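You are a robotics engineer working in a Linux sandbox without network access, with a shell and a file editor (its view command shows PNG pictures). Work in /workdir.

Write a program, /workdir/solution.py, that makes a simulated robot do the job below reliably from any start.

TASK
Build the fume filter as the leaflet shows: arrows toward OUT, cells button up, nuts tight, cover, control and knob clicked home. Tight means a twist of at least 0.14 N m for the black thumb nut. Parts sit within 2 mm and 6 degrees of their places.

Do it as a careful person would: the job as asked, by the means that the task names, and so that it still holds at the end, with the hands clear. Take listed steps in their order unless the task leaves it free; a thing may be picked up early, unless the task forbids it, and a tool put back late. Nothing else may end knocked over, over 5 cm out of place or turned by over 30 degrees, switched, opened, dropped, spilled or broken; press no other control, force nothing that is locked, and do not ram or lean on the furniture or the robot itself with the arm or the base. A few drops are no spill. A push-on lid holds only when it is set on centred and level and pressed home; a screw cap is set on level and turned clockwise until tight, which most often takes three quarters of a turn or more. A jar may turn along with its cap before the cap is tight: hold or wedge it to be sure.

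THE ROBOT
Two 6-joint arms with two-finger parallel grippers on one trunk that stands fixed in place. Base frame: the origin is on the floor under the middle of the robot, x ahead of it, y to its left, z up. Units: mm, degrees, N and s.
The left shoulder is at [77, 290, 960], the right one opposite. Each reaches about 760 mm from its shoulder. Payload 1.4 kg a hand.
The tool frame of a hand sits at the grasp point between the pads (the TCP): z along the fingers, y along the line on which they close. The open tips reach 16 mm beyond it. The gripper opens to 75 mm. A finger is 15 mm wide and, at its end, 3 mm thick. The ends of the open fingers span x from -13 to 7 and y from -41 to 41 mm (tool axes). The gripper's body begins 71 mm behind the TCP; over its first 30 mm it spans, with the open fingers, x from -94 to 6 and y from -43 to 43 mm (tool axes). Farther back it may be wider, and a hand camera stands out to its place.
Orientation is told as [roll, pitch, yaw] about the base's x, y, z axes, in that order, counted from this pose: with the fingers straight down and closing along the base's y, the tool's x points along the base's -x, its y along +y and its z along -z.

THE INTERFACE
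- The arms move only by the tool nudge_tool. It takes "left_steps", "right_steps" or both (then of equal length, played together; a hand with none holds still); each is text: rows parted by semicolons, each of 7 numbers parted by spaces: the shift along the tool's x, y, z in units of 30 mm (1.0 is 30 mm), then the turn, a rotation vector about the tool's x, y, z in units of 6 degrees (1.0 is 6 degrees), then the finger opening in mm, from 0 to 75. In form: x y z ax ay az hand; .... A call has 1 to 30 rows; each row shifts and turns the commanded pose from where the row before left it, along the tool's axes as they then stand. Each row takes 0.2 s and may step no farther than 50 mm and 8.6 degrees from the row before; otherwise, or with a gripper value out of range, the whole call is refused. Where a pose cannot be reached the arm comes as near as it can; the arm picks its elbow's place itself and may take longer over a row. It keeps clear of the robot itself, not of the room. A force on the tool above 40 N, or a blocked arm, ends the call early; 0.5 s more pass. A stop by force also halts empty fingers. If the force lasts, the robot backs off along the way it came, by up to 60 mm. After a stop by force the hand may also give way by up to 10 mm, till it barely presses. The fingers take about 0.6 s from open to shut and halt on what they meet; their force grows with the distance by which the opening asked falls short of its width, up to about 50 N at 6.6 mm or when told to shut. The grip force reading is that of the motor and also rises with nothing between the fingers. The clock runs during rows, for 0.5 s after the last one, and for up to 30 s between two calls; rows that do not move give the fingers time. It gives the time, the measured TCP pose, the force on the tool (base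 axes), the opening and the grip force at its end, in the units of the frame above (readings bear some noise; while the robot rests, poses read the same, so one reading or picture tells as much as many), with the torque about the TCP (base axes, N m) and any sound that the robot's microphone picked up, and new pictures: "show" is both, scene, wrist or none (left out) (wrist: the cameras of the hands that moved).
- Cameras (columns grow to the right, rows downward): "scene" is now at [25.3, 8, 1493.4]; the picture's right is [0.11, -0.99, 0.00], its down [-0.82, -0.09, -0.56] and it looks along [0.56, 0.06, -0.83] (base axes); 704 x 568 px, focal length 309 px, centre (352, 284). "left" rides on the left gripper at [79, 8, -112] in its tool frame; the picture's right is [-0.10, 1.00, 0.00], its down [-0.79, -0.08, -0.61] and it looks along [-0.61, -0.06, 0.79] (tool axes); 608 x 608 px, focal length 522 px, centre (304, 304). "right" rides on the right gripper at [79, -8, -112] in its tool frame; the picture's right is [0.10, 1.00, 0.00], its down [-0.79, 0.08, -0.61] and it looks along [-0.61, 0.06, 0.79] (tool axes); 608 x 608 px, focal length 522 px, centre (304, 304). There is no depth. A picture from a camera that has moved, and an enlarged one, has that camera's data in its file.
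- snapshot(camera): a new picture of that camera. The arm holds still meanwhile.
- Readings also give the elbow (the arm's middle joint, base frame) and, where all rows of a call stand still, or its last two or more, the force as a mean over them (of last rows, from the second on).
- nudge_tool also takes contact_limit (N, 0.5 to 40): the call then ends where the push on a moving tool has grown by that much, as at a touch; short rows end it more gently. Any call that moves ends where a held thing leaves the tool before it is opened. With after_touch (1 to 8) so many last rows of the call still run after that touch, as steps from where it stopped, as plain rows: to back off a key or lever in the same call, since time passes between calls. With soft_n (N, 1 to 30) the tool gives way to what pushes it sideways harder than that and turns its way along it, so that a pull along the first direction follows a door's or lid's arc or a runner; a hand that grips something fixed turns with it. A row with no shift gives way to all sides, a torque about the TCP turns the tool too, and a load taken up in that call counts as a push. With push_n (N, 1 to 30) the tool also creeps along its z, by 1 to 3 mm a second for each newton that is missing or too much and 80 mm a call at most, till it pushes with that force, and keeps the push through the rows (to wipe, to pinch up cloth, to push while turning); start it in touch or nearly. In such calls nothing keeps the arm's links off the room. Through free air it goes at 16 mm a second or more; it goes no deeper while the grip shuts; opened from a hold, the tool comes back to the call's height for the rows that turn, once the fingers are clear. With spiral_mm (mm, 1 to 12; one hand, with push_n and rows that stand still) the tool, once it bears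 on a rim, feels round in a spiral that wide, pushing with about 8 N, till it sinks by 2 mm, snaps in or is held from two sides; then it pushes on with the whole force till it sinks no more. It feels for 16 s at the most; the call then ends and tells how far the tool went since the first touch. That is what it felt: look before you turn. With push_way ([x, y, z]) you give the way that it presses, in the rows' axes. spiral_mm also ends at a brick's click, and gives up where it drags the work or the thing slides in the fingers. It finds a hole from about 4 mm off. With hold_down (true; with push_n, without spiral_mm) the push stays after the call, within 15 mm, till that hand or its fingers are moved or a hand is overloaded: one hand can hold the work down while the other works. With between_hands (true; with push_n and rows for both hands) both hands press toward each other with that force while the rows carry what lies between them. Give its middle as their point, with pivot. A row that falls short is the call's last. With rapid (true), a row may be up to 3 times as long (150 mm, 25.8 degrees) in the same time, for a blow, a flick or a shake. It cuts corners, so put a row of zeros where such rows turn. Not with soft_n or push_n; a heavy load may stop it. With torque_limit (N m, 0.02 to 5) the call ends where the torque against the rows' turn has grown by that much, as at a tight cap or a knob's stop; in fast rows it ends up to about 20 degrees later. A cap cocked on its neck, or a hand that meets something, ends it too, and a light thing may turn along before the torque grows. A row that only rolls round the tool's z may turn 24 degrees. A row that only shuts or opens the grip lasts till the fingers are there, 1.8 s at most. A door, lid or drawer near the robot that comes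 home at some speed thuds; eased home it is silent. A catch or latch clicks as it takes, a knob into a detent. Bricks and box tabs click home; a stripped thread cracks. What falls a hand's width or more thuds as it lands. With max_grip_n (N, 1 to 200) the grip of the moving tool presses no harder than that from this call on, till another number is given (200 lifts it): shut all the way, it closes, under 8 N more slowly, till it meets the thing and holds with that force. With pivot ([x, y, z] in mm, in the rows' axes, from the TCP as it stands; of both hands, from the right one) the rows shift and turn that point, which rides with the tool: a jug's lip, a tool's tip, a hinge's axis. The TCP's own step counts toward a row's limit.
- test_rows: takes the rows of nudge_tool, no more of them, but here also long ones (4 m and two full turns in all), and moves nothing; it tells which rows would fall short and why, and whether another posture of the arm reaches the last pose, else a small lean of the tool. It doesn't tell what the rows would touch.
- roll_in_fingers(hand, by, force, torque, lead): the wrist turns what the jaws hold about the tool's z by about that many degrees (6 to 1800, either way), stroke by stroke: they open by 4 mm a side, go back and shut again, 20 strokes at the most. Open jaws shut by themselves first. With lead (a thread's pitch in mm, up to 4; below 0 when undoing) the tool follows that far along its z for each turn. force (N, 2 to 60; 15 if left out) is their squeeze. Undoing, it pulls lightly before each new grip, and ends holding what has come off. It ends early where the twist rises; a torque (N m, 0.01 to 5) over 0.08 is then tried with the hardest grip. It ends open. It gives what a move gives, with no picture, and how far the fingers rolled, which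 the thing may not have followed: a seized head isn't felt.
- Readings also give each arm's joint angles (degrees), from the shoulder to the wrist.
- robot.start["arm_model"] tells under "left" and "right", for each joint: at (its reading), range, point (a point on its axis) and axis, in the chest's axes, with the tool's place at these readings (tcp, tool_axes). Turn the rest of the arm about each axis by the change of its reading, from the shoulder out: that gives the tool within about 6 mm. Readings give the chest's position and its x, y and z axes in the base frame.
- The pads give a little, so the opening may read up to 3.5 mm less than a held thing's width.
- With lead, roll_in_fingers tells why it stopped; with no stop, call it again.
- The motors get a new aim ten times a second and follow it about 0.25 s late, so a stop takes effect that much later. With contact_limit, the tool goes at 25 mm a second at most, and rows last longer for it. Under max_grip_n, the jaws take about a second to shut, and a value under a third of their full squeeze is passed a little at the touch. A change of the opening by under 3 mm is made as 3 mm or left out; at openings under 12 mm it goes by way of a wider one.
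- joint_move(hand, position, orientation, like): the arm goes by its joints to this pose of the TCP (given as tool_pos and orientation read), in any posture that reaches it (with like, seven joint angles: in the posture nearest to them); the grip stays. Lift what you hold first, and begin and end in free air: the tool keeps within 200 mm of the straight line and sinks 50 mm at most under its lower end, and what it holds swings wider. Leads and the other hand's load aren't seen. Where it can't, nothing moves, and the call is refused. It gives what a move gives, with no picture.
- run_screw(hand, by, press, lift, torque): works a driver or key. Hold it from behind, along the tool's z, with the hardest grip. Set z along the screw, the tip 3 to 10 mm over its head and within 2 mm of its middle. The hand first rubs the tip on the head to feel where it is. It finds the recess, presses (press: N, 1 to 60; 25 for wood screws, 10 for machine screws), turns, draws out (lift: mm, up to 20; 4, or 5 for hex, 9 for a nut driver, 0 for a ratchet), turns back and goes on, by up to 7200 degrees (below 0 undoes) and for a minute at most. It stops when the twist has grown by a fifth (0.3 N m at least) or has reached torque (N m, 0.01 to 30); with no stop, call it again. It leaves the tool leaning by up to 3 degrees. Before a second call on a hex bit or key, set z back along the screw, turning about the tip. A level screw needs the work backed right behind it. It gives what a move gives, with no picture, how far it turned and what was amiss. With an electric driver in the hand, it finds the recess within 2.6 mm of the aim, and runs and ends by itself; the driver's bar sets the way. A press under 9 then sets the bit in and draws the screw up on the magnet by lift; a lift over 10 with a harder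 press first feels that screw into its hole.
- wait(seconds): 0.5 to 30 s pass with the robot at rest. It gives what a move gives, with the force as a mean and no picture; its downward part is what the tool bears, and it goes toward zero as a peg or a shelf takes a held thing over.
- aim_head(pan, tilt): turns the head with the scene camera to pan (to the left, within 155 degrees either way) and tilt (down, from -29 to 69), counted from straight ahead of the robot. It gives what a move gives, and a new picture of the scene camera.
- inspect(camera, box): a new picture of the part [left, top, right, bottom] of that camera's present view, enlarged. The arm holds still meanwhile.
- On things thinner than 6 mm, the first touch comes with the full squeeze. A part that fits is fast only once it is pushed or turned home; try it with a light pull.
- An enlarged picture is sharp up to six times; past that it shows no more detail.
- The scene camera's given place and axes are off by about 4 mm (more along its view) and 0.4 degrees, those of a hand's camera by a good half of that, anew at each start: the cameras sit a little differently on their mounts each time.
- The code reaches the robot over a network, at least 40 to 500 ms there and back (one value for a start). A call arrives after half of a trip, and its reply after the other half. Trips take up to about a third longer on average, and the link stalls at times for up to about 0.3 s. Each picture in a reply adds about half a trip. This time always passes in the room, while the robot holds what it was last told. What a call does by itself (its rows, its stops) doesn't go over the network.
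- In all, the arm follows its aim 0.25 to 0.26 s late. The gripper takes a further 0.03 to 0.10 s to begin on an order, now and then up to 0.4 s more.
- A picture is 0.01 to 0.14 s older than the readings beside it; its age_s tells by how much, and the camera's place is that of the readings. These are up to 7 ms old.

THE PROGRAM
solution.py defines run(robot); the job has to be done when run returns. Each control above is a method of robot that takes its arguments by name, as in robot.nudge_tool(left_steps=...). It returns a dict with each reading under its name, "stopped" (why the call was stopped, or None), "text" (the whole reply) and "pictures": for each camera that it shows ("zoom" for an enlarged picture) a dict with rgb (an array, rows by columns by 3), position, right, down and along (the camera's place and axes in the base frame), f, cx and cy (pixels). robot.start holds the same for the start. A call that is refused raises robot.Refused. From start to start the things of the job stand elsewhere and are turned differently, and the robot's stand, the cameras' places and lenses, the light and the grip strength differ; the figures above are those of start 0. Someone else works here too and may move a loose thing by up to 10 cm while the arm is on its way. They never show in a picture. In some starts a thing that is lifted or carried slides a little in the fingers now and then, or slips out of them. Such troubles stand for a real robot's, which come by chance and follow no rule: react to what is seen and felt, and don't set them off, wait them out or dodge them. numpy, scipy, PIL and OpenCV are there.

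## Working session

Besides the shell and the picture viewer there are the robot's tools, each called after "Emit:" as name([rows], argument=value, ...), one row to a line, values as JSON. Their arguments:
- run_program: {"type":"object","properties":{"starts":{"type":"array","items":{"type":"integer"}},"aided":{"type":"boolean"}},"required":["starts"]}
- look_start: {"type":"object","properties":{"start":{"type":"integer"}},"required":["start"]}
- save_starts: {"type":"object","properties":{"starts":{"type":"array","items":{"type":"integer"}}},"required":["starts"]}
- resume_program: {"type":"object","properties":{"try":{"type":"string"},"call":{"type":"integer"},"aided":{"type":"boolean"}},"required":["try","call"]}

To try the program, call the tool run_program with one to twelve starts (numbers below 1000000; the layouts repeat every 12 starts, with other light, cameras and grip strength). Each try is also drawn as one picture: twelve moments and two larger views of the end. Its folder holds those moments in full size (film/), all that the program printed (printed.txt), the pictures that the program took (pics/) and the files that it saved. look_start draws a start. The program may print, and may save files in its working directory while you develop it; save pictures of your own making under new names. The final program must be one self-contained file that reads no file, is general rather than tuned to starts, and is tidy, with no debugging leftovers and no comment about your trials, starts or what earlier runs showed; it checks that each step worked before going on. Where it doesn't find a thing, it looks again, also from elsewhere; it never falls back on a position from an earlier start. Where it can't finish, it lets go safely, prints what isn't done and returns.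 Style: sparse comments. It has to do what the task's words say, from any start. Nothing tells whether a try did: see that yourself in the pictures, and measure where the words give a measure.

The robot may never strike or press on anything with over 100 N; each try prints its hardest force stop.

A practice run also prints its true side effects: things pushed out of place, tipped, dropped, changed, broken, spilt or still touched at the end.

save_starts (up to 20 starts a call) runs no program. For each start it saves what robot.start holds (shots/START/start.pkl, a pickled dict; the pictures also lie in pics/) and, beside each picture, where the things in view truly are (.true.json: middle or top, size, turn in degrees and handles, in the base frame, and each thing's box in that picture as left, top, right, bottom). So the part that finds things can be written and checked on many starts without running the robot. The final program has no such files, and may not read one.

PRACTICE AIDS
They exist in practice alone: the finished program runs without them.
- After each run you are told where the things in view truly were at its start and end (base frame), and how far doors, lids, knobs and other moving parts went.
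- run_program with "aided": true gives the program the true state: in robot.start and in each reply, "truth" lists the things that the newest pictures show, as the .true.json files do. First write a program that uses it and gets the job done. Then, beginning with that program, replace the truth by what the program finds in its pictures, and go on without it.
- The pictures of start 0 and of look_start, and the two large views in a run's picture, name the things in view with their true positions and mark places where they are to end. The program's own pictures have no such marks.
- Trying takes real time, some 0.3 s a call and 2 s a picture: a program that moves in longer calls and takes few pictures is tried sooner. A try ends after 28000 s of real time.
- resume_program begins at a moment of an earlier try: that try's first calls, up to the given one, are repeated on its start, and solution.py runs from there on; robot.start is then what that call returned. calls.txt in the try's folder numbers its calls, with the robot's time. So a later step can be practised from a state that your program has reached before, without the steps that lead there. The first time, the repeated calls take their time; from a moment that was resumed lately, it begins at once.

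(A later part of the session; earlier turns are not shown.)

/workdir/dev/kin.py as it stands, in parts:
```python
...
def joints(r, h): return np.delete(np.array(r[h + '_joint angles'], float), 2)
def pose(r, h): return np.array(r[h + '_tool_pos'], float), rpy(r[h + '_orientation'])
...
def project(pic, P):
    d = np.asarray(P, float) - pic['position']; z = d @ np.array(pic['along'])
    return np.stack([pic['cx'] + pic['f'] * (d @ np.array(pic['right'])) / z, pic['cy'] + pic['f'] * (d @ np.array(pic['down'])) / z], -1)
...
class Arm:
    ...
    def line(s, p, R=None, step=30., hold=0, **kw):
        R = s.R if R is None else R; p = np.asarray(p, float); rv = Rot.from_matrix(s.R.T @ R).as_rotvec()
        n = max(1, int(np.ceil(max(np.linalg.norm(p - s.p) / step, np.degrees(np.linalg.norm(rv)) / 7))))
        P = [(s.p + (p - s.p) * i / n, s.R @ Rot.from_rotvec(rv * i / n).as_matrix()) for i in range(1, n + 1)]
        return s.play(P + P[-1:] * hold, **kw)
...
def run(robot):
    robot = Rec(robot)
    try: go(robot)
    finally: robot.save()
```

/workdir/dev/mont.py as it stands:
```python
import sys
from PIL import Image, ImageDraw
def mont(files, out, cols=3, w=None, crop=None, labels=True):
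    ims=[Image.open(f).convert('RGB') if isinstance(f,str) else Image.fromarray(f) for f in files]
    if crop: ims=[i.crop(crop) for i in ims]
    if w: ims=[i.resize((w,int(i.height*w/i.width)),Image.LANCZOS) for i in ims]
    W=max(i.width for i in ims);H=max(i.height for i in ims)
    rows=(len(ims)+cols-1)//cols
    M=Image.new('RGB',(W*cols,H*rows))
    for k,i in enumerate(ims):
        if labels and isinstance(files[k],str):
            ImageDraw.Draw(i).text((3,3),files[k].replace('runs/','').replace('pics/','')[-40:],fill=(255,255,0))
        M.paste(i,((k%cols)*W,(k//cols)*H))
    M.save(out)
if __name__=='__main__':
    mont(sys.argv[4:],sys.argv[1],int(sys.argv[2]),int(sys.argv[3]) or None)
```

```bash
mkdir -p /workdir/src; cd /workdir/src; cat > a_geo.py <<'E'
"""Builds the fume filter: finds the parts by colour and outline, brings the base within
reach, and sets each part in by the hand cameras, checking every step."""
import itertools

import cv2
import numpy as np
from scipy.spatial import ConvexHull
from scipy.spatial.transform import Rotation

DEG = np.pi / 180
UP = np.array([0.0, 0.0, 1.0])
norm = np.linalg.norm


# ---------------------------------------------------------------- frames

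def frame(R=None, p=(0, 0, 0)):
    T = np.eye(4)
    if R is not None:
        T[:3, :3] = R
    T[:3, 3] = p
    return T


def shift(x, y, z):
    return frame(p=(x, y, z))


def turn(axis, degrees):
    i, j = (axis + 1) % 3, (axis + 2) % 3
    T = np.eye(4)
    T[i, i] = T[j, j] = np.cos(degrees * DEG)
    T[j, i] = np.sin(degrees * DEG)
    T[i, j] = -T[j, i]
    return T


def inv(T):
    return frame(T[:3, :3].T, -T[:3, :3].T @ T[:3, 3])


def apply(T, P):
    return np.asarray(P, float) @ T[:3, :3].T + T[:3, 3]


def moved(T, x):
    """T shifted by x[:3] and turned about its own origin by x[3:] (degrees, outer axes)."""
    return frame(cv2.Rodrigues(np.asarray(x[3:], float) * DEG)[0] @ T[:3, :3], T[:3, 3] + x[:3])


def offset(A, B):
    """The x with moved(A, x) == B."""
    return np.r_[B[:3, 3] - A[:3, 3], Rotation.from_matrix(B[:3, :3] @ A[:3, :3].T).as_rotvec() / DEG]


def raised(T, h):
    return shift(0, 0, h) @ T


def angle(a, b):
    return np.arccos(np.clip(a @ b / (norm(a) * norm(b)), -1, 1)) / DEG


def bearing(v):
    return np.arctan2(v[1], v[0]) / DEG


def wrap(a, period=360):
    return (a + period / 2) % period - period / 2


# ---------------------------------------------------------------- shapes

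class Solid:
    """A convex piece. Its edge samples are rows of point, tangent, two face normals, sharpness."""

    def __init__(self, points, drawn=True, step=2.5):
        hull = ConvexHull(points)
        eq = hull.equations
        self.corners = hull.points[hull.vertices]
        self.planes = np.unique(eq.round(5), axis=0)
        self.mid = (self.corners.min(0) + self.corners.max(0)) / 2
        self.radius = norm(self.corners - self.mid, axis=1).max()
        rows = [np.zeros((0, 13))]
        for i, k in itertools.product(range(len(eq) * drawn), range(3)):
            j = hull.neighbors[i, k]
            fold = eq[i, :3] @ eq[j, :3]
            if j > i and fold < 0.9999:
                a, b = hull.points[np.delete(hull.simplices[i], k)]
                if norm(b - a) > 1.45 or fold < 0.95 and norm(b - a) > 0.5:
                    rows.append(stroke(a, b, eq[i, :3], eq[j, :3], fold < 0.5, step))
        self.edges = np.vstack(rows)


def stroke(a, b, n1=UP, n2=UP, sharp=True, step=2.5):
    a, b = np.array(a, float), np.array(b, float)
    n = max(1, round(norm(b - a) / step))
    rest = np.r_[(b - a) / norm(b - a), n1, n2, sharp]
    return np.c_[a + np.outer((np.arange(n) + 0.5) / n, b - a), np.tile(rest, (n, 1))]


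def outline(points):
    return np.vstack([stroke(a, b) for a, b in zip(points, np.roll(points, 1, 0))])


def circle(r, z, x=0, y=0, n=32):
    a = np.arange(n) * 2 * np.pi / n
    return np.c_[x + 1.003 * r * np.cos(a), y + 1.003 * r * np.sin(a), np.full(n, z)]


def rect(w, d, z, x=0, y=0, r=0):
    arc = np.linspace(0, 90, 4 if r > 2 else 2 if r else 1)
    return np.array([(x + sx * (w / 2 - r) + r * np.cos((a + 90 * k) * DEG),
                      y + sy * (d / 2 - r) + r * np.sin((a + 90 * k) * DEG), z)
                     for k, (sx, sy) in enumerate(((1, 1), (-1, 1), (-1, -1), (1, -1))) for a in arc])


def block(w, d, z0, z1, x=0, y=0, top=0, foot=0, r=0, **kw):
    levels = ((z0, foot), (z0 + foot, 0), (z1 - top, 0), (z1, top))
    return Solid(np.vstack([rect(w - 2 * c, d - 2 * c, z, x, y, max(r - c, 0)) for z, c in levels]), **kw)


def drum(r, z0, z1, x=0, y=0, top=0, foot=0, n=32, **kw):
    levels = ((z0, foot), (z0 + foot, 0), (z1 - top, 0), (z1, top))
    return Solid(np.vstack([circle(r - c, z, x, y, n) for z, c in levels]), **kw)


class Shape:
    def __init__(self, solids, marks=()):
        self.solids = solids
        self.edges = np.vstack([s.edges for s in solids] + list(marks))
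        self.corners = np.vstack([s.corners for s in solids])
        self.low, self.high = self.corners.min(0), self.corners.max(0)
        self.mid = (self.low + self.high) / 2
        self.radius = norm(self.corners - self.mid, axis=1).max()

    def hides(self, eye, P, grow):
        """Which of the points P lie behind the shape, swollen by grow, as seen from eye."""
        d = P - eye
        length = norm(d, axis=1)
        out = np.zeros(len(P), bool)

        def passing(piece, among):
            c = piece.mid - eye
            t = np.clip(d[among] @ c / length[among], 0, length[among])
            return among[c @ c - 2 * t * (d[among] @ c) / length[among] + t * t < (piece.radius + abs(grow)) ** 2]

        near = passing(self, np.arange(len(P)))
        for s in self.solids if len(near) else ():
            k = passing(s, near)
            rate = d[k] @ s.planes[:, :3].T
            t = (grow - s.planes[:, :3] @ eye - s.planes[:, 3]) / np.where(abs(rate) < 1e-9, 1e-9, rate)
            enter = np.where(rate <= -1e-9, t, 0).max(1)
            leave = np.where(rate > -1e-9, t, 1).min(1)
            out[k] |= enter < np.minimum(leave, 1)
        return out

    def distance(self, P, within=25.0):
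        """A lower bound of each point's distance from the shape, cut off at within."""
        out = np.full(len(P), within)
        near = np.flatnonzero(((P > self.low - within) & (P < self.high + within)).all(1))
        for s in self.solids if len(near) else ():
            out[near] = np.minimum(out[near], (P[near] @ s.planes[:, :3].T + s.planes[:, 3]).max(1))
        return out


class Node:
    """A frame that rides on its parent: a hand, a finger, a camera or a part."""

    def __init__(self, T, parent=None, shape=None, grow=-0.2):
        self.T, self.parent, self.shape, self.grow = T, parent, shape, grow

    @property
    def world(self):
        return self.T if self.parent is None else self.parent.world @ self.T

    def chain(self):
        return [self] + (self.parent.chain() if self.parent else [])

    def attach(self, parent):
        self.T = self.world if parent is None else inv(parent.world) @ self.world
        self.parent = parent


E
cat > c_see.py <<'E'
# ---------------------------------------------------------------- fitting outlines to pictures

def camera_frame(picture):
    u, _, vt = np.linalg.svd(np.array([picture['right'], picture['down'], picture['along']], float).T)
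    return frame(u @ vt, picture['position'])


class View:
    def __init__(self, picture, camera):
        self.rgb, self.camera, self.f = picture['rgb'], camera, picture['f']
        self.centre = np.array([picture['cx'], picture['cy']]) - 0.5
        self.size = np.array(self.rgb.shape[1::-1])
        self.tone = cv2.GaussianBlur(np.log(self.rgb.astype(np.float32) + 15), (0, 0), 1.0)
        self.gx, self.gy = (cv2.Sobel(self.tone, -1, i, 1 - i) / 8 for i in (1, 0))
        self.noise = max(float(np.median(norm(self.gx[::3, ::3], axis=2))), 0.003)

    def project(self, P):
        d = apply(inv(self.camera.world), P)
        return self.centre + self.f * d[..., :2] / np.maximum(d[..., 2:], 1), d[..., 2]

    def on_level(self, u, z):
        C = self.camera.world
        u = np.asarray(u, float)
        ray = np.concatenate([(u - self.centre) / self.f, np.ones(u.shape[:-1] + (1,))], -1) @ C[:3, :3].T
        return C[:3, 3] + ray * (z - C[2, 3]) / np.minimum(ray[..., 2:], -0.02)

    def inside(self, u, margin=4):
        return ((u > margin) & (u < self.size - 1 - margin)).all(-1)

    def contour(self, node, others):
        """The edge samples of node that this view should show."""
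        W, eye = node.world, self.camera.world[:3, 3]
        E = node.shape.edges
        look = apply(inv(W), eye) - E[:, :3]
        a, b = (look * E[:, 6:9]).sum(1) > 0, (look * E[:, 9:12]).sum(1) > 0
        E = E[(a != b) | (a & (E[:, 12] > 0))]
        u, depth = self.project(apply(W, E[:, :3]))
        E = E[self.inside(u) & (depth > 20)]
        for other in [node] + [o for o in others if o is not node]:
            if len(E):
                A = inv(other.world)
                grow = -0.2 if other is node else other.grow
                E = E[~other.shape.hides(apply(A, eye), apply(A @ W, E[:, :3]), grow)]
        return E

    def normals(self, node, E):
        W = node.world
        P = apply(W, E[:, :3])
        u, depth = self.project(P)
        t = self.project(P + 0.01 * E[:, 3:6] @ W[:3, :3].T)[0] - u
        t /= norm(t, axis=1, keepdims=True) + 1e-12
        return P, u, np.c_[-t[:, 1], t[:, 0]], depth

    def match(self, u, n, spread):
        """For each sample the offset along n to the likeliest picture edge, and its weight."""
        reach = int(min(2.5 * spread.max() + 2, 45))
        s = np.arange(-reach, reach + 1, dtype=np.float32)
        at = (u[:, None] + n[:, None] * s[:, None]).astype(np.float32)
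        gx, gy = (cv2.remap(g, at, None, cv2.INTER_LINEAR) for g in (self.gx, self.gy))
        nx, ny = (n[:, k, None, None].astype(np.float32) for k in (0, 1))
        across, along = norm(gx * nx + gy * ny, axis=2), norm(gy * nx - gx * ny, axis=2)
        a, b, c = across[:, :-2], across[:, 1:-1], across[:, 2:]
        peak = (b > a) & (b >= c)
        where = s[1:-1] + np.where(peak, (a - c) / (2 * np.minimum(a - 2 * b + c, -1e-9)), 0)
        power = np.maximum(b - 1.5 * along[:, 1:-1], 0) / (3 * self.noise)
        w = peak * power ** 2 / (1 + power ** 2) * np.minimum(power / 5, 1) ** 0.3
        w = w * np.exp(-0.5 * (where / spread[:, None]) ** 2)
        total = (w * w).sum(1)
        return (w * w * where).sum(1) / (total + 1e-12), w.max(1)

    def support(self, node, others, slack=0.45):
        """The share of the node's expected edges that the picture shows, and their number."""
        E = self.contour(node, others)
        if not len(E):
            return 0.0, 0
        _, u, n, depth = self.normals(node, E)
        return float(self.match(u, n, np.maximum(slack * self.f / depth, 1.0))[1].mean()), len(E)

    def best_shift(self, u, n, reach):
        """The shift in pixels that lays the samples on the most edges of their direction."""
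        k = max(1, int(reach / 12))
        J = np.dstack([(self.gx ** 2).sum(2), (self.gx * self.gy).sum(2), (self.gy ** 2).sum(2)])
        power = J[..., 0] + J[..., 2]
        J = np.dstack([J[..., 0] - J[..., 2], 2 * J[..., 1]]) / (power + (5 * self.noise) ** 2)[..., None]
        J = cv2.GaussianBlur(J, (0, 0), max(k * 0.8, 1.0))
        g = np.arange(-(reach // k) * k, reach + 1, k)
        X = np.clip(u[:, 0, None, None] + g + 0.5, 0, self.size[0] - 1).astype(int)
        Y = np.clip(u[:, 1, None, None] + g[:, None] + 0.5, 0, self.size[1] - 1).astype(int)
        way = np.c_[n[:, 0] ** 2 - n[:, 1] ** 2, 2 * n[:, 0] * n[:, 1]]
        score = (np.maximum(np.einsum('nyxc,nc->nyx', J[Y, X], way), 0) ** 1.5).mean(0)
        score *= 1 - 0.15 * (g ** 2 + g[:, None] ** 2) / reach ** 2
        y, x = np.unravel_index(score.argmax(), score.shape)
        return np.array([g[x], g[y]], float), float(score.max())


def fit(views, seen, free, others, spreads, prior=None):
    """Moves the free nodes (node: six sigmas) till the edges of the seen ones lie on the pictures.
    Spreads are the search widths of the rounds, in mm. Returns each free node's covariance."""
    nodes = list(free)
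    prior = {n: n.T for n in nodes} | (prior or {})
    stiff = np.concatenate([1 / np.asarray(free[n], float) ** 2 for n in nodes])
    for k, spread in enumerate(spreads):
        if k % 3 == 0:
            samples = [(v, s, v.contour(s, others)) for v in views for s in seen]
        H = np.diag(stiff)
        g = stiff * np.concatenate([offset(n.T, prior[n]) for n in nodes])
        for v, s, E in samples:
            if len(E) < 3:
                continue
            P, u, n, depth = v.normals(s, E)
            scale = v.f / depth
            r, w = v.match(u, n, np.maximum(spread * scale, 0.8))
            w = w / (0.4 ** 2 + (0.15 * scale) ** 2 + (0.6 * spread * scale) ** 2)
            G = scale[:, None] * np.c_[n, -(n * (u - v.centre)).sum(1) / v.f] @ v.camera.world[:3, :3].T
            J = np.zeros((len(E), len(g)))
            for sign, chain in ((1, s.chain()), (-1, v.camera.chain())):
                for node in set(chain) & set(nodes):
                    A = node.parent.world[:3, :3] if node.parent else np.eye(3)
                    i = 6 * nodes.index(node)
                    J[:, i:i + 6] += sign * np.c_[G @ A, DEG * np.cross(P - node.world[:3, 3], G) @ A]
            H += J.T @ (J * w[:, None])
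            g += J.T @ (w * r)
        for node, x in zip(nodes, np.linalg.solve(H, g).reshape(-1, 6)):
            node.T = moved(node.T, x)
    C = np.linalg.inv(H)
    return {n: C[6 * i:6 * i + 6, 6 * i:6 * i + 6] for i, n in enumerate(nodes)}


E
cat > ../dev/shapes_par.py <<'E'
# parametric shapes for measuring (dev only); origin = middle of the foot
PAR=dict(
 base=dict(pw=150,pd=126,pz0=1.5,pz=6,pc=.5,pr=6,wy=27.7,wt=4.4,wl=135.6,wh=27,wc=.9,yc=10,rw=3,rh=26,rc=1.2,ri=21,py=42,prr=6,ph=56.2,pch=.3,sr=3,sh=80,sc=1,hx=-42,hy=-46.9,hw=56.15,hd=28.1,hh=21,hc=.3,hr=1,bx=13,br=9.33,kx=44.2,ky=-45.8,kw=35.3,kd=28.9,kh=12.1,kc=.4,kiw=31.2,kid=24.9),
 grille=dict(t=10,w=50,h=50,c=.3),dust=dict(t=12,w=50,h=50,c=.3),pleated=dict(t=24,w=50,h=50,c=.3),carbon=dict(t=15,w=50,h=50,c=.3),fan=dict(t=20,w=50,h=50,c=1.5),
 cell=dict(r=9,h=34,c=.6,c0=.6,wr=7.5,br=4,bh=35),ring=dict(r=9,h=8,c=.5,ir=4.3),nut=dict(r=10.8,h=13,c=.4,ir=3,br=4.2),knob=dict(r=9.8,h=14,c=1,c0=.3),
 cover=dict(w=53,d=27,h=24,c=.8,r=1.2),control=dict(w=30,d=24,h=18,c=.5,r=.8,fr=5,fh=19.5,sr=3,sh=30,sc=.8),
 hood=dict(w=136,d=60,h=33,t=3,c=.5,ew=24,ed=108,et=3,hw=60,hd=12,hh=47,hc=1.5,ir=3.4,iy=42))
def make(kind,p):
    globals().update({'_'+k:v for k,v in p.items()})
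    if kind=='base':
        S=[block(_pw,_pd,_pz0,_pz,top=_pc,foot=_pc,r=_pr,step=4),block(_hw,_hd,_pz-1,_hh,_hx,_hy,top=_hc,r=_hr),block(_kw,_kd,_pz-1,_kh,_kx,_ky,top=_kc)]
        M=[outline(rect(_kiw,_kid,_kh,_kx,_ky))]
        for s in(1,-1):
            S+=[block(_wl,_wt,_pz-1,_wh,0,_yc+s*_wy,top=_wc,step=4),drum(_prr,_pz-1,_ph,0,_yc+s*_py,top=_pch,n=20),drum(_sr,_ph-1,_sh,0,_yc+s*_py,top=_sc,n=12)]
            S+=[block(_rw,28-_ri,_pz-1,_rh,x,_yc+s*(28+_ri)/2,top=_rc,step=5) for x in(-66.3,-52.5,-36.7,-8.9,9.9,28.7,52.5,66.3)]
            M.append(outline(circle(_br,_hh,_hx+s*_bx,_hy)))
        return Shape(S,M)
    if kind in('grille','dust','pleated','carbon','fan'):
        return Shape([Solid(np.array([(x*_t/2,y*(_w/2-a),_h/2+z*(_h/2-b)) for x in(1,-1) for y in(1,-1) for z in(1,-1) for a,b in((_c,0),(0,_c))]))])
    if kind=='cell': return Shape([drum(_r,0,_h,top=_c,foot=_c0)],[outline(circle(_wr,_h,n=24))])
    if kind=='ring': return Shape([drum(_r,0,_h,top=_c,foot=_c)])
    if kind=='nut': return Shape([drum(_r,0,_h,top=_c,foot=_c)],[outline(circle(_br,_h,n=16)),outline(circle(_ir,_h,n=16))])
    if kind=='knob': return Shape([drum(_r,0,_h,top=_c,foot=_c0)])
    if kind=='cover': return Shape([block(_w,_d,0,_h,top=_c,r=_r)])
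    if kind=='control': return Shape([block(_w,_d,0,_h,top=_c,foot=_c,r=_r),drum(_fr,_h-1,_fh,n=16),drum(_sr,_h,_sh,top=_sc,n=12)])
    if kind=='hood':
        return Shape([block(_w,_d,_h-_t,_h,top=_c),block(_hw,_hd,_h-1,_hh,top=_hc,r=_hc*1.5)]+[block(_w,_t,0,_h-_t,0,s*(_d-_t)/2) for s in(1,-1)]+[block(_ew,(_ed-_d)/2+1,_h-_et,_h,0,s*((_ed+_d)/4-.5)) for s in(1,-1)],[outline(circle(_ir,_h,0,s*_iy,16)) for s in(1,-1)])
def finger(s,grow=0):
    P=[(x,s*y,z) for z,x0,x1,t in((16,-5,6,3),(-14,-32,6.5,10),(-34,-56,7,17),(-44,-66,7,20),(-61,-66,7,20)) for x in(x0,x1) for y in(0,t)]
    return Shape([Solid(np.array(P,float),drawn=False)])
NAMES={'filter base':'base','filter grille':'grille','dust filter':'dust','pleated filter':'pleated','carbon cartridge':'carbon','filter fan':'fan','filter hood':'hood','damper ring':'ring','battery cell':'cell','black thumb nut':'nut','cell cover':'cover','speed control':'control','speed knob':'knob'}
def overlay(v,nodes,others,z=1):
    im=cv2.resize((255*(v.rgb/255.)**.7).astype(np.uint8),None,fx=z,fy=z,interpolation=cv2.INTER_CUBIC)
    for nd in nodes:
        E=v.contour(nd,others)
        if not len(E): continue
        _,u,n,_=v.normals(nd,E)
        for a,b in zip((u+.5)*z-.5,n):
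            t=np.array([b[1],-b[0]])*2
            cv2.line(im,tuple(((a-t)*16).astype(int).tolist()),tuple(((a+t)*16).astype(int).tolist()),(255,255,0),1,cv2.LINE_AA,4)
    return im
E
cat > ../dev/measure.py <<'E'
import sys,pickle,json,time; sys.path.insert(0,'/workdir/dev')
from mont import mont
import kin
for f in('src/a_geo.py','src/c_see.py','dev/shapes_par.py'): exec(open('/workdir/'+f).read())
np.set_printoptions(precision=2,suppress=True,linewidth=200)
SH={k:make(k,p) for k,p in PAR.items()}
FING={s:finger(s) for s in(1,-1)}; RAIL=Shape([block(101,130,-80,-53,-43.5,drawn=False)])
def load(run,extra=()):
    L=pickle.load(open(f'/workdir/runs/{run}/log.pkl','rb')); tr=json.load(open(f'/workdir/runs/{run}/truth.json'))
    things=[]
    for t in tr[0]+[x for x in tr[1] if x['name'] not in [y['name'] for y in tr[0]]]+list(extra):
        if t['name'] in NAMES:
            n=Node(shift(*t['centre'][:2],740)@turn(2,t['yaw']),shape=SH[NAMES[t['name']]]); n.kind=NAMES[t['name']]; n.T0=n.T; things.append(n)
    G=[]
    for i,l in enumerate(L[1:],1):
        for h in('left','right'):
            if h in l[2].get('pictures',{}) and l[0]=='nudge_tool':
                p,R=kin.pose(l[2],h); hand=Node(frame(R,p)); pic=l[2]['pictures'][h]; cam=Node(inv(hand.T)@camera_frame(pic),hand); g=l[2][h+'_opening']
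                vs=[View(pic,cam)]; k=i+1
                while k<len(L) and L[k][0]=='inspect' and L[k][1]['camera']==h: vs.append(View(L[k][2]['pictures']['zoom'],cam)); k+=1
                body=[Node(shift(0,s*g/2,0),hand,FING[s],3) for s in(1,-1)]+[Node(np.eye(4),hand,RAIL,3)]
                G.append(dict(h=h,hand=hand,read=hand.T,views=vs,body=body,q=kin.joints(l[2],h),cmd=l[3][1]))
    return things,G
def locate(g,things,reach=70):
    v=g['views'][0]; oth=things+g['body']; best=None; hand=g['hand']; T0=hand.T
    for a in(-4,-2,0,2,4):
        C=T0@v.camera.T; hand.T=C@turn(2,a)@inv(v.camera.T)
        S=[v.normals(t,E) for t in things for E in[v.contour(t,oth)] if len(E)]
        u=np.vstack([s[1] for s in S]); n=np.vstack([s[2] for s in S]); k=np.random.default_rng(0).permutation(len(u))[:400]
        d,sc=v.best_shift(u[k],n[k],reach)
        if best is None or sc>best[0]: best=(sc,C@turn(2,a)@turn(0,np.degrees(d[1]/v.f))@turn(1,-np.degrees(d[0]/v.f))@inv(v.camera.T))
    hand.T=best[1]
    fit([v],things,{hand:[8]*3+[3]*3},oth,[4,4,3,3,2,2,1.5,1.5,1,1,.7,.5])
    return best[0]
if __name__=='__main__':
    things,G=load(sys.argv[1])
    for g in G:
        t0=time.time(); sc=locate(g,things); S=np.array([g['views'][0].support(t,things+g['body']) for t in things])
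        g['sup']=S[:,0]@S[:,1]/S[:,1].sum()
        print(g['h'],g['q'].round(0),offset(g['read'],g['hand'].T),'%.2f %.2f %d %.1fs'%(sc,g['sup'],S[:,1].sum(),time.time()-t0))
    mont([overlay(g['views'][0],things,things+g['body']) for g in G[::max(1,len(G)//6)][:6]],'/tmp/m.png',3)
E
cd /workdir; python dev/measure.py 008_start8
```

```text
Traceback (most recent call last):
  File "/workdir/dev/measure.py", line 36, in <module>
    things,G=load(sys.argv[1])
             ~~~~^^^^^^^^^^^^^
  File "/workdir/dev/measure.py", line 9, in load
    L=pickle.load(open(f'/workdir/runs/{run}/log.pkl','rb')); tr=json.load(open(f'/workdir/runs/{run}/truth.json'))
                                                                           ~~~~^^^^^^^^^^^^^^^^^^^^^^^^^^^^^^^^^^^
FileNotFoundError: [Errno 2] No such file or directory: '/workdir/runs/008_start8/truth.json'
```

View /tmp/m.png

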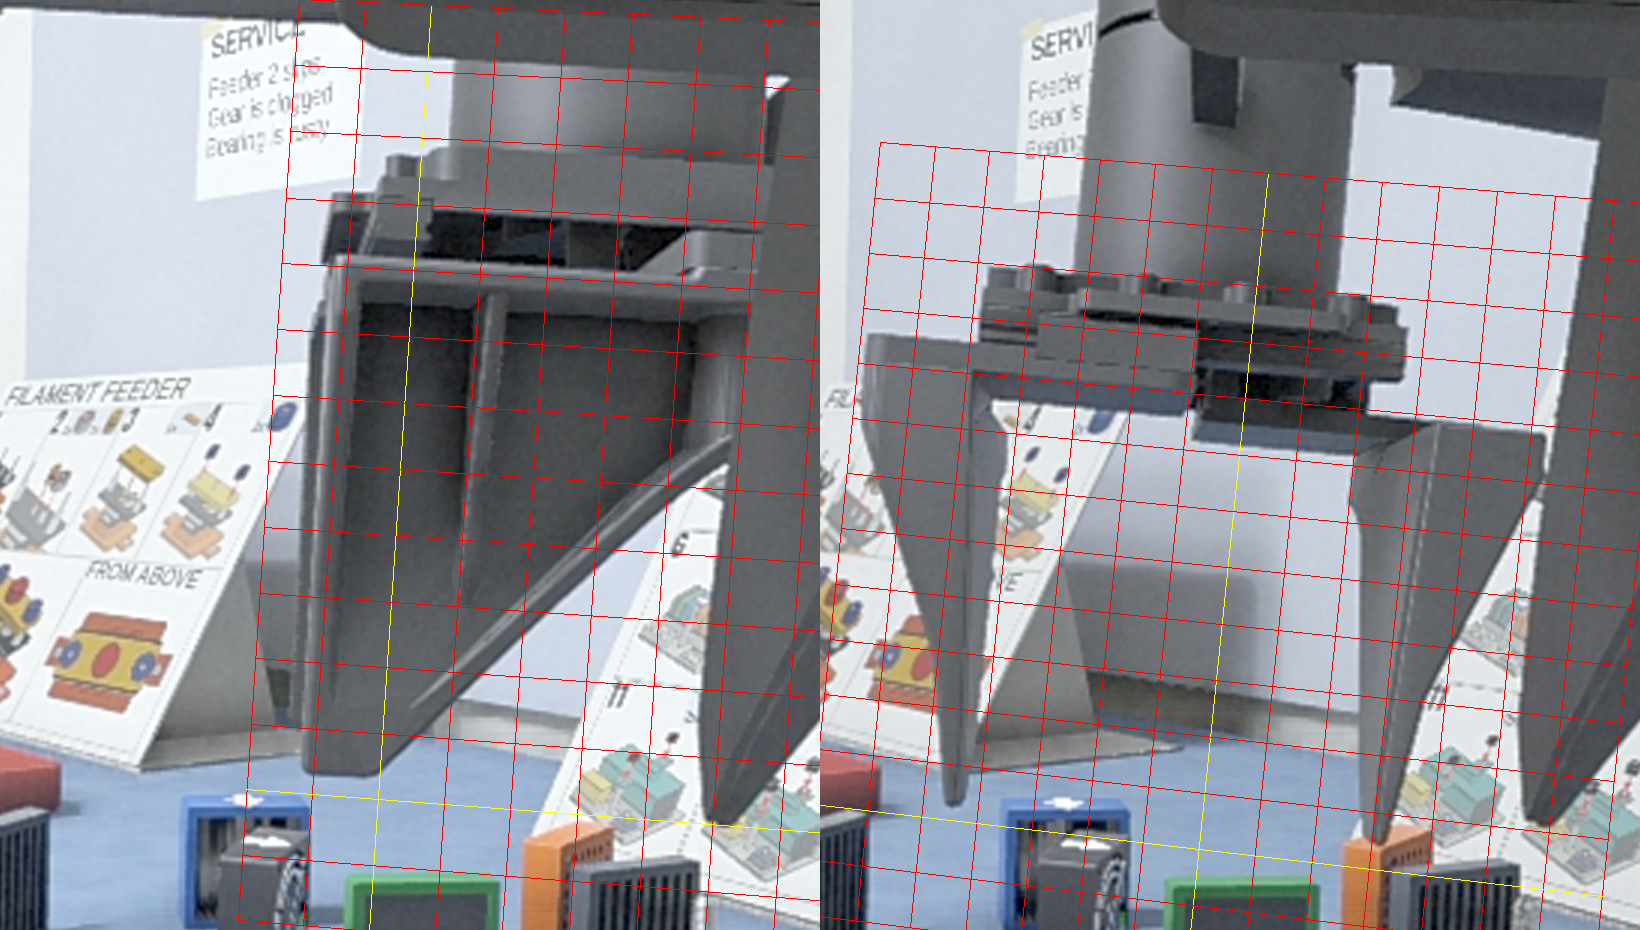

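```bash
cd /workdir; python - <<'E'
import json,glob,numpy as np,collections
out={}
for s in range(12):
    U=[]
    src=[t for T in json.load(open(f'runs/004_start{s}/truth.json')) for t in T]
    for f in glob.glob(f'shots/{s}/**/*.true.json',recursive=True):
        d=json.load(open(f)); src+= d if isinstance(d,list) else [v for x in d.values() if isinstance(x,list) for v in x]
    for t in src:
        if isinstance(t,dict) and 'centre' in t and not any(u['name']==t['name'] and np.linalg.norm(np.subtract(u['centre'],t['centre']))<6 for u in U): U.append(t)
    out[s]=U; print(s,len(U),[(k,v) for k,v in collections.Counter(u['name'] for u in U).items() if v>2],len(set(u['name'] for u in U)))
print(set(u['name'] for U in out.values() for u in U))
json.dump(out,open('dev/layouts.json','w'))
E
python - <<'E'
s=open('/workdir/dev/measure.py').read()
s=s.replace("tr=json.load(open(f'/workdir/runs/{run}/truth.json'))","tr=json.load(open('/workdir/dev/layouts.json'))[str(int(run.split('start')[1])%12)]")
s=s.replace("tr[0]+[x for x in tr[1] if x['name'] not in [y['name'] for y in tr[0]]]+list(extra)","tr")
open('/workdir/dev/measure.py','w').write(s)
E
python dev/measure.py 008_start8
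```

```text
0 16 [] 11
1 17 [] 12
2 16 [] 11
3 17 [] 12
4 16 [] 11
5 16 [] 11
6 17 [] 12
7 16 [] 11
8 16 [] 11
9 17 [] 12
10 17 [] 12
11 16 [] 11
{'filter fan', 'filter base', 'damper ring', 'carbon cartridge', 'black thumb nut', 'dust filter', 'filter grille', 'pleated filter', 'cell cover', 'speed control', 'battery cell', 'filter hood'}
left [28. 37. 79. 54. 90. -0.] [-0.13  1.09 -0.18 -0.85  0.62 -1.75] 0.27 0.64 666 0.4s
left [ 26.  46.  64.  64.  90. -66.] [ 2.46 -1.2  -1.9  -1.17  0.82 -1.69] 0.26 0.63 699 0.4s
left [  26.   51.   56.   67.   90. -116.] [ 1.24 -2.81 -1.45 -0.91  0.54 -1.54] 0.22 0.60 658 0.4s
left [30. 50. 62. 65. 90. 66.] [-0.62  3.16 -1.34 -0.89  0.93 -1.23] 0.27 0.63 544 0.4s
left [ 30.  51.  57.  67.  90. 116.] [-1.61  1.29 -0.96 -0.73  0.64 -1.4 ] 0.29 0.59 588 0.4s
left [28. 56. 48. 78. 90.  1.] [ 1.52  0.48 -0.07 -1.12  0.72 -1.24] 0.28 0.70 659 0.4s
left [ 28.  20. 112.  20.  90.   0.] [-0.08  2.08 -1.94 -0.18  0.31 -2.01] 0.18 0.64 766 0.4s
right [44. 66. 23. 79. 89.  0.] [ 0.82  0.23 -5.34 -1.75 -0.13  0.83] 0.29 0.75 911 0.4s
right [44. 68. 17. 81. 89. 20.] [ 3.02 -3.17 -5.75 -1.77 -0.15  1.01] 0.28 0.73 878 0.4s
right [44. 66. 29. 72. 89. 71.] [ 2.18 -5.48 -8.43 -2.1  -0.    0.59] 0.28 0.74 833 0.4s
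right [44. 68. 20. 77. 89. 30.] [ 1.71 -1.03 -5.99 -1.76 -0.15  0.07] 0.28 0.75 958 0.4s
right [ 44.  68.  23.  75.  91. -21.] [ 0.48  0.53 -6.32 -1.69 -0.3   0.71] 0.28 0.78 796 0.5s
right [44. 70. 17. 78. 91.  0.] [ 1.7  -0.72 -5.27 -1.75 -0.42  0.91] 0.27 0.76 869 0.4s
right [44. 37. 85. 25. 91.  1.] [ 1.82 -0.22 -5.65 -1.91 -0.17  0.4 ] 0.26 0.77 943 0.4s
left [23. 37. 67. 76. 90. -0.] [ 0.63  0.58  1.06 -1.34  0.67 -1.45] 0.26 0.67 950 0.4s
left [ 29.  28.  83.  71.  90. -89.] [ 2.19 -1.05 -2.2  -1.16  1.   -1.13] 0.23 0.60 619 0.3s
left [ 29.  28.  83.  70.  90. -89.] [ 2.59 -0.9  -1.72 -1.12  1.04 -1.17] 0.25 0.58 759 0.3s
left [ 23.  -6. 141. -15.  90.  -0.] [-12.12   4.3  -11.13   0.68  -2.26  -1.65] 0.21 0.40 386 0.3s
left [ 23.  -6. 142. -15.  90.  -0.] [-6.03  2.23  2.03  1.36 -0.03 -1.66] 0.21 0.48 354 0.3s
left [ 30.  -6. 151. -26.  91. -89.] [ 2.03 -0.81 -0.05  1.06 -0.21 -1.98] 0.20 0.54 1085 0.4s
```

```bash
cd /workdir; cat > dev/dims.py <<'E'
exec(open('/workdir/dev/measure.py').read().split("if __name__")[0])
from scipy.spatial import cKDTree
def adjust(sets,freep,spreads):
    keys=[(k,n) for k,ns in freep.items() for n in ns]
    for spread in spreads:
        for k in freep: SH[k]=make(k,PAR[k])
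        D={}
        for k,n in keys:
            E0=SH[k].edges; E1=make(k,{**PAR[k],n:PAR[k][n]+.002}).edges
            f=lambda E:np.c_[E[:,:3],.3*abs(E[:,3:6]),.3*(E[:,6:9]+E[:,9:12])]
            d,j=cKDTree(f(E1)).query(f(E0)); D[k,n]=np.where(d[:,None]<.02,(E1[j,:3]-E0[:,:3])/.002,0)
        tree={k:cKDTree(SH[k].edges[:,:12]) for k in freep}
        nodes=[];st=[]
        for things,G in sets:
            for t in things: t.shape=SH[t.kind]; nodes.append((t,t.T0)); st.append([1.,1.,.02,.03,.03,1.5])
            for g in G: nodes.append((g['hand'],g['read'])); st.append([8]*3+[3]*3)
        idx={id(n):6*i for i,(n,_) in enumerate(nodes)}; N=6*len(nodes)
        stiff=np.r_[1/np.ravel(st)**2,np.full(len(keys),4.)]; H=np.diag(stiff); b=stiff*np.r_[np.concatenate([offset(n.T,T) for n,T in nodes]),np.zeros(len(keys))]
        for things,G in sets:
          for g in G:
            for v in g['views']:
              for t in things:
                if t in g.get('skip',()): continue
                E=v.contour(t,things+g['body'])
                if len(E)<3: continue
                P,u,n,depth=v.normals(t,E); sc=v.f/depth; r,w=v.match(u,n,np.maximum(spread*sc,.8)); w=w/(.4**2+(.1*sc)**2+(.6*spread*sc)**2)
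                Gd=sc[:,None]*np.c_[n,-(n*(u-v.centre)).sum(1)/v.f]@v.camera.world[:3,:3].T
                cols=[];J=[]
                for sg,nd in((1,t),(-1,g['hand'])): J.append(sg*np.c_[Gd,DEG*np.cross(P-nd.T[:3,3],Gd)]); cols+=list(range(idx[id(nd)],idx[id(nd)]+6))
                if t.kind in freep:
                    j=tree[t.kind].query(E[:,:12])[1]
                    for n_ in freep[t.kind]: J.append(((Gd@t.T[:3,:3])*D[t.kind,n_][j]).sum(1,keepdims=True)); cols.append(N+keys.index((t.kind,n_)))
                J=np.hstack(J); H[np.ix_(cols,cols)]+=J.T@(J*w[:,None]); b[cols]+=J.T@(w*r)
        x=np.linalg.solve(H,b)
        for i,(n,_) in enumerate(nodes): n.T=moved(n.T,x[6*i:6*i+6])
        for (k,n),d in zip(keys,x[N:]): PAR[k][n]=max(PAR[k][n]+d,.05) if PAR[k][n]>0 else PAR[k][n]+d
    for k in freep: SH[k]=make(k,PAR[k]); print(k,{n:round(float(PAR[k][n]),2) for n in freep[k]})
def extra(things,kind,x,y,yaw):
    n=Node(shift(x,y,740)@turn(2,yaw),shape=SH[kind]); n.kind=kind; n.T0=n.T; things.append(n)
if __name__=='__main__':
    t0,G0=load('012_start0'); t8,G8=load('008_start8'); G8=G8[:17]
    extra(t0,'control',411,-72,-115); extra(t0,'knob',485,-211,0)
    t0[:]=[t for t in t0 if not(t.kind=='ring' and t.T[1,3]<-160)]
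    for t,G in((t0,G0),(t8,G8)):
        for g in G: locate(g,t)
    sets=[(t0,G0),(t8,G8)]
    adjust(sets,{},[1,1,.7,.7,.5])
    for g in G0: print(g['h'][0],offset(g['read'],g['hand'].T).round(1),end=';')
    F={k:[n for n in PAR[k] if n not in('pw','pd','sh','bh') or k=='control'] for k in PAR}
    adjust(sets,{'hood':F['hood'],'control':F['control']},[2,2,1.5,1.5,1,1,1])
    adjust(sets,F,[.8,.6,.5,.4,.4,.3,.3,.25,.25,.2,.2])
    pickle.dump(PAR,open('/workdir/dev/par.pkl','wb'))
    mont([overlay(G0[i]['views'][1],t0,t0+G0[i]['body']) for i in(2,5,7,10,13,16,17,21,33,35,28,19)],'/tmp/m.png',4,460)
    pickle.dump([[(g['h'],g['read'],g['hand'].T,g['cmd']) for g in G] for G in(G0,G8)],open('/tmp/armerr.pkl','wb'))
E
time python dev/dims.py
```

```text
r [ 2.5 -4.7 -4.8 -2.5 -1.   0.4];r [ 4.2 -1.8 -3.2 -1.9 -0.9  1.4];r [ 2.9 -6.6 -6.8 -1.3 -0.2  1.5];r [-0.7 -2.5 -2.7 -2.5  0.1  0.7];r [ 3.  -0.9 -2.3 -1.2  0.1  1.4];r [-0.4 -3.7 -5.7 -2.7 -0.3  1. ];r [-0.5 -2.2 -4.4 -2.2 -0.   1. ];r [ 1.5  0.4 -3.2 -1.3 -0.1  1.5];r [-1.2 -3.  -5.4 -2.6  0.2  1.1];r [-0.6 -4.2 -3.6 -2.4  0.2  0.4];r [ 1.6  0.2 -2.4 -1.7 -0.4  1.2];r [-0.3 -3.2 -5.7 -2.6  0.2  1. ];r [ 0.5 -4.7 -4.2 -2.5 -0.1  0.5];r [ 3.2 -0.4 -2.4 -1.8  0.1  1.3];r [ 0.5 -3.7 -6.8 -2.6 -0.2  1. ];r [-0.6 -0.4 -4.8 -2.5  0.9  0.5];r [ 1.6  0.7 -2.  -2.8  1.   0.8];r [-1.9 -2.8 -7.1 -2.  -0.6  1.1];r [-1.  -1.7 -3.7 -2.3  0.5  0.1];r [ 3.1  1.4 -3.8 -2.6  1.5  0.9];l [-0.6 11.1 -1.9  1.7  1.1 -3.3];l [ 0.3  7.  -2.3  0.8  2.3 -3.1];l [ 4.8  5.2 -1.5  0.3  1.5 -2.9];l [-3.6  6.5 -1.8  1.   1.6 -3.7];l [-4.8  1.8  1.2  0.3  1.8 -3.2];l [ 3.8  3.2  0.1  0.2  1.6 -3.6];l [-6.8 -1.7 -0.4  0.   2.2 -3.3];l [-3.8 -4.7  0.6 -0.7  1.6 -3.2];l [ 2.8  0.2 -0.5 -1.   1.7 -3.6];l [-4.5  5.6 -2.3  0.6  1.8 -3.3];l [-4.4 -0.4  0.7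 -0.   1.8 -3.3];l [ 3.4  1.9  0.1 -0.2  1.8 -3.7];l [-3.9  6.3 -2.3  0.7  2.1 -3.4];l [-4.4  0.1  0.1 -0.   1.9 -3.3];l [ 2.6  2.  -0.6 -0.1  1.9 -3.6];l [-4.9  1.9 -1.9  0.5  2.1 -3.7];l [-4.4 -1.5  0.4 -0.3  1.8 -3.4];l [ 3.   1.2 -0.4 -0.3  1.9 -3.6];hood {'w': 135.73, 'd': 59.9, 'h': 33.31, 't': 0.63, 'c': 0.67, 'ew': 24.42, 'ed': 109.27, 'et': 0.05, 'hw': 59.3, 'hd': 13.39, 'hh': 46.9, 'hc': 1.23, 'ir': 3.42, 'iy': 42.17}
control {'w': 29.7, 'd': 23.44, 'h': 19.15, 'c': 0.38, 'r': 0.63, 'fr': 5.06, 'fh': 20.6, 'sr': 2.76, 'sh': 30.18, 'sc': 0.68}
base {'pz0': 2.21, 'pz': 5.46, 'pc': 0.05, 'pr': 5.74, 'wy': 27.75, 'wt': 4.36, 'wl': 135.11, 'wh': 27.25, 'wc': 1.46, 'yc': 10.04, 'rw': 2.54, 'rh': 25.96, 'rc': 0.93, 'ri': 21.53, 'py': 42.02, 'prr': 6.1, 'ph': 56.95, 'pch': 1.02, 'sr': 3.03, 'sc': 1.46, 'hx': -42.01, 'hy': -46.94, 'hw': 56.06, 'hd': 28.17, 'hh': 20.78, 'hc': 0.05, 'hr': 1.38, 'bx': 13.0, 'br': 9.26, 'kx': 44.08, 'ky': -46.02, 'kw': 35.42, 'kd': 30.0, 'kh': 12.31, 'kc': 1.1, 'kiw': 30.73, 'kid': 24.79}
grille {'t': 10.07, 'w': 49.93, 'h': 50.0, 'c': 0.89}
dust {'t': 12.02, 'w': 49.9, 'h': 49.73, 'c': 0.95}
pleated {'t': 24.1, 'w': 49.89, 'h': 50.07, 'c': 0.99}
carbon {'t': 15.13, 'w': 49.91, 'h': 49.99, 'c': 0.97}
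fan {'t': 20.02, 'w': 49.87, 'h': 50.01, 'c': 1.78}
cell {'r': 8.9, 'h': 33.98, 'c': 1.44, 'c0': 0.72, 'wr': 7.63, 'br': 4.0}
ring {'r': 8.82, 'h': 7.57, 'c': 0.27, 'ir': 4.3}
nut {'r': 11.09, 'h': 12.4, 'c': 0.26, 'ir': 2.73, 'br': 4.23}
knob {'r': 10.15, 'h': 13.55, 'c': 1.09, 'c0': 0.33}
cover {'w': 52.95, 'd': 27.03, 'h': 23.09, 'c': 0.05, 'r': 1.63}
control {'w': 29.77, 'd': 23.84, 'h': 19.45, 'c': 0.91, 'r': 0.78, 'fr': 5.1, 'fh': 20.54, 'sr': 2.95, 'sh': 30.21, 'sc': 1.03}
hood {'w': 135.42, 'd': 59.98, 'h': 32.79, 't': 0.55, 'c': 0.48, 'ew': 24.35, 'ed': 108.51, 'et': 0.05, 'hw': 59.34, 'hd': 14.02, 'hh': 46.71, 'hc': 1.58, 'ir': 3.49, 'iy': 42.07}
real	1m23.127s
user	1m27.292s
sys	0m1.610s
```

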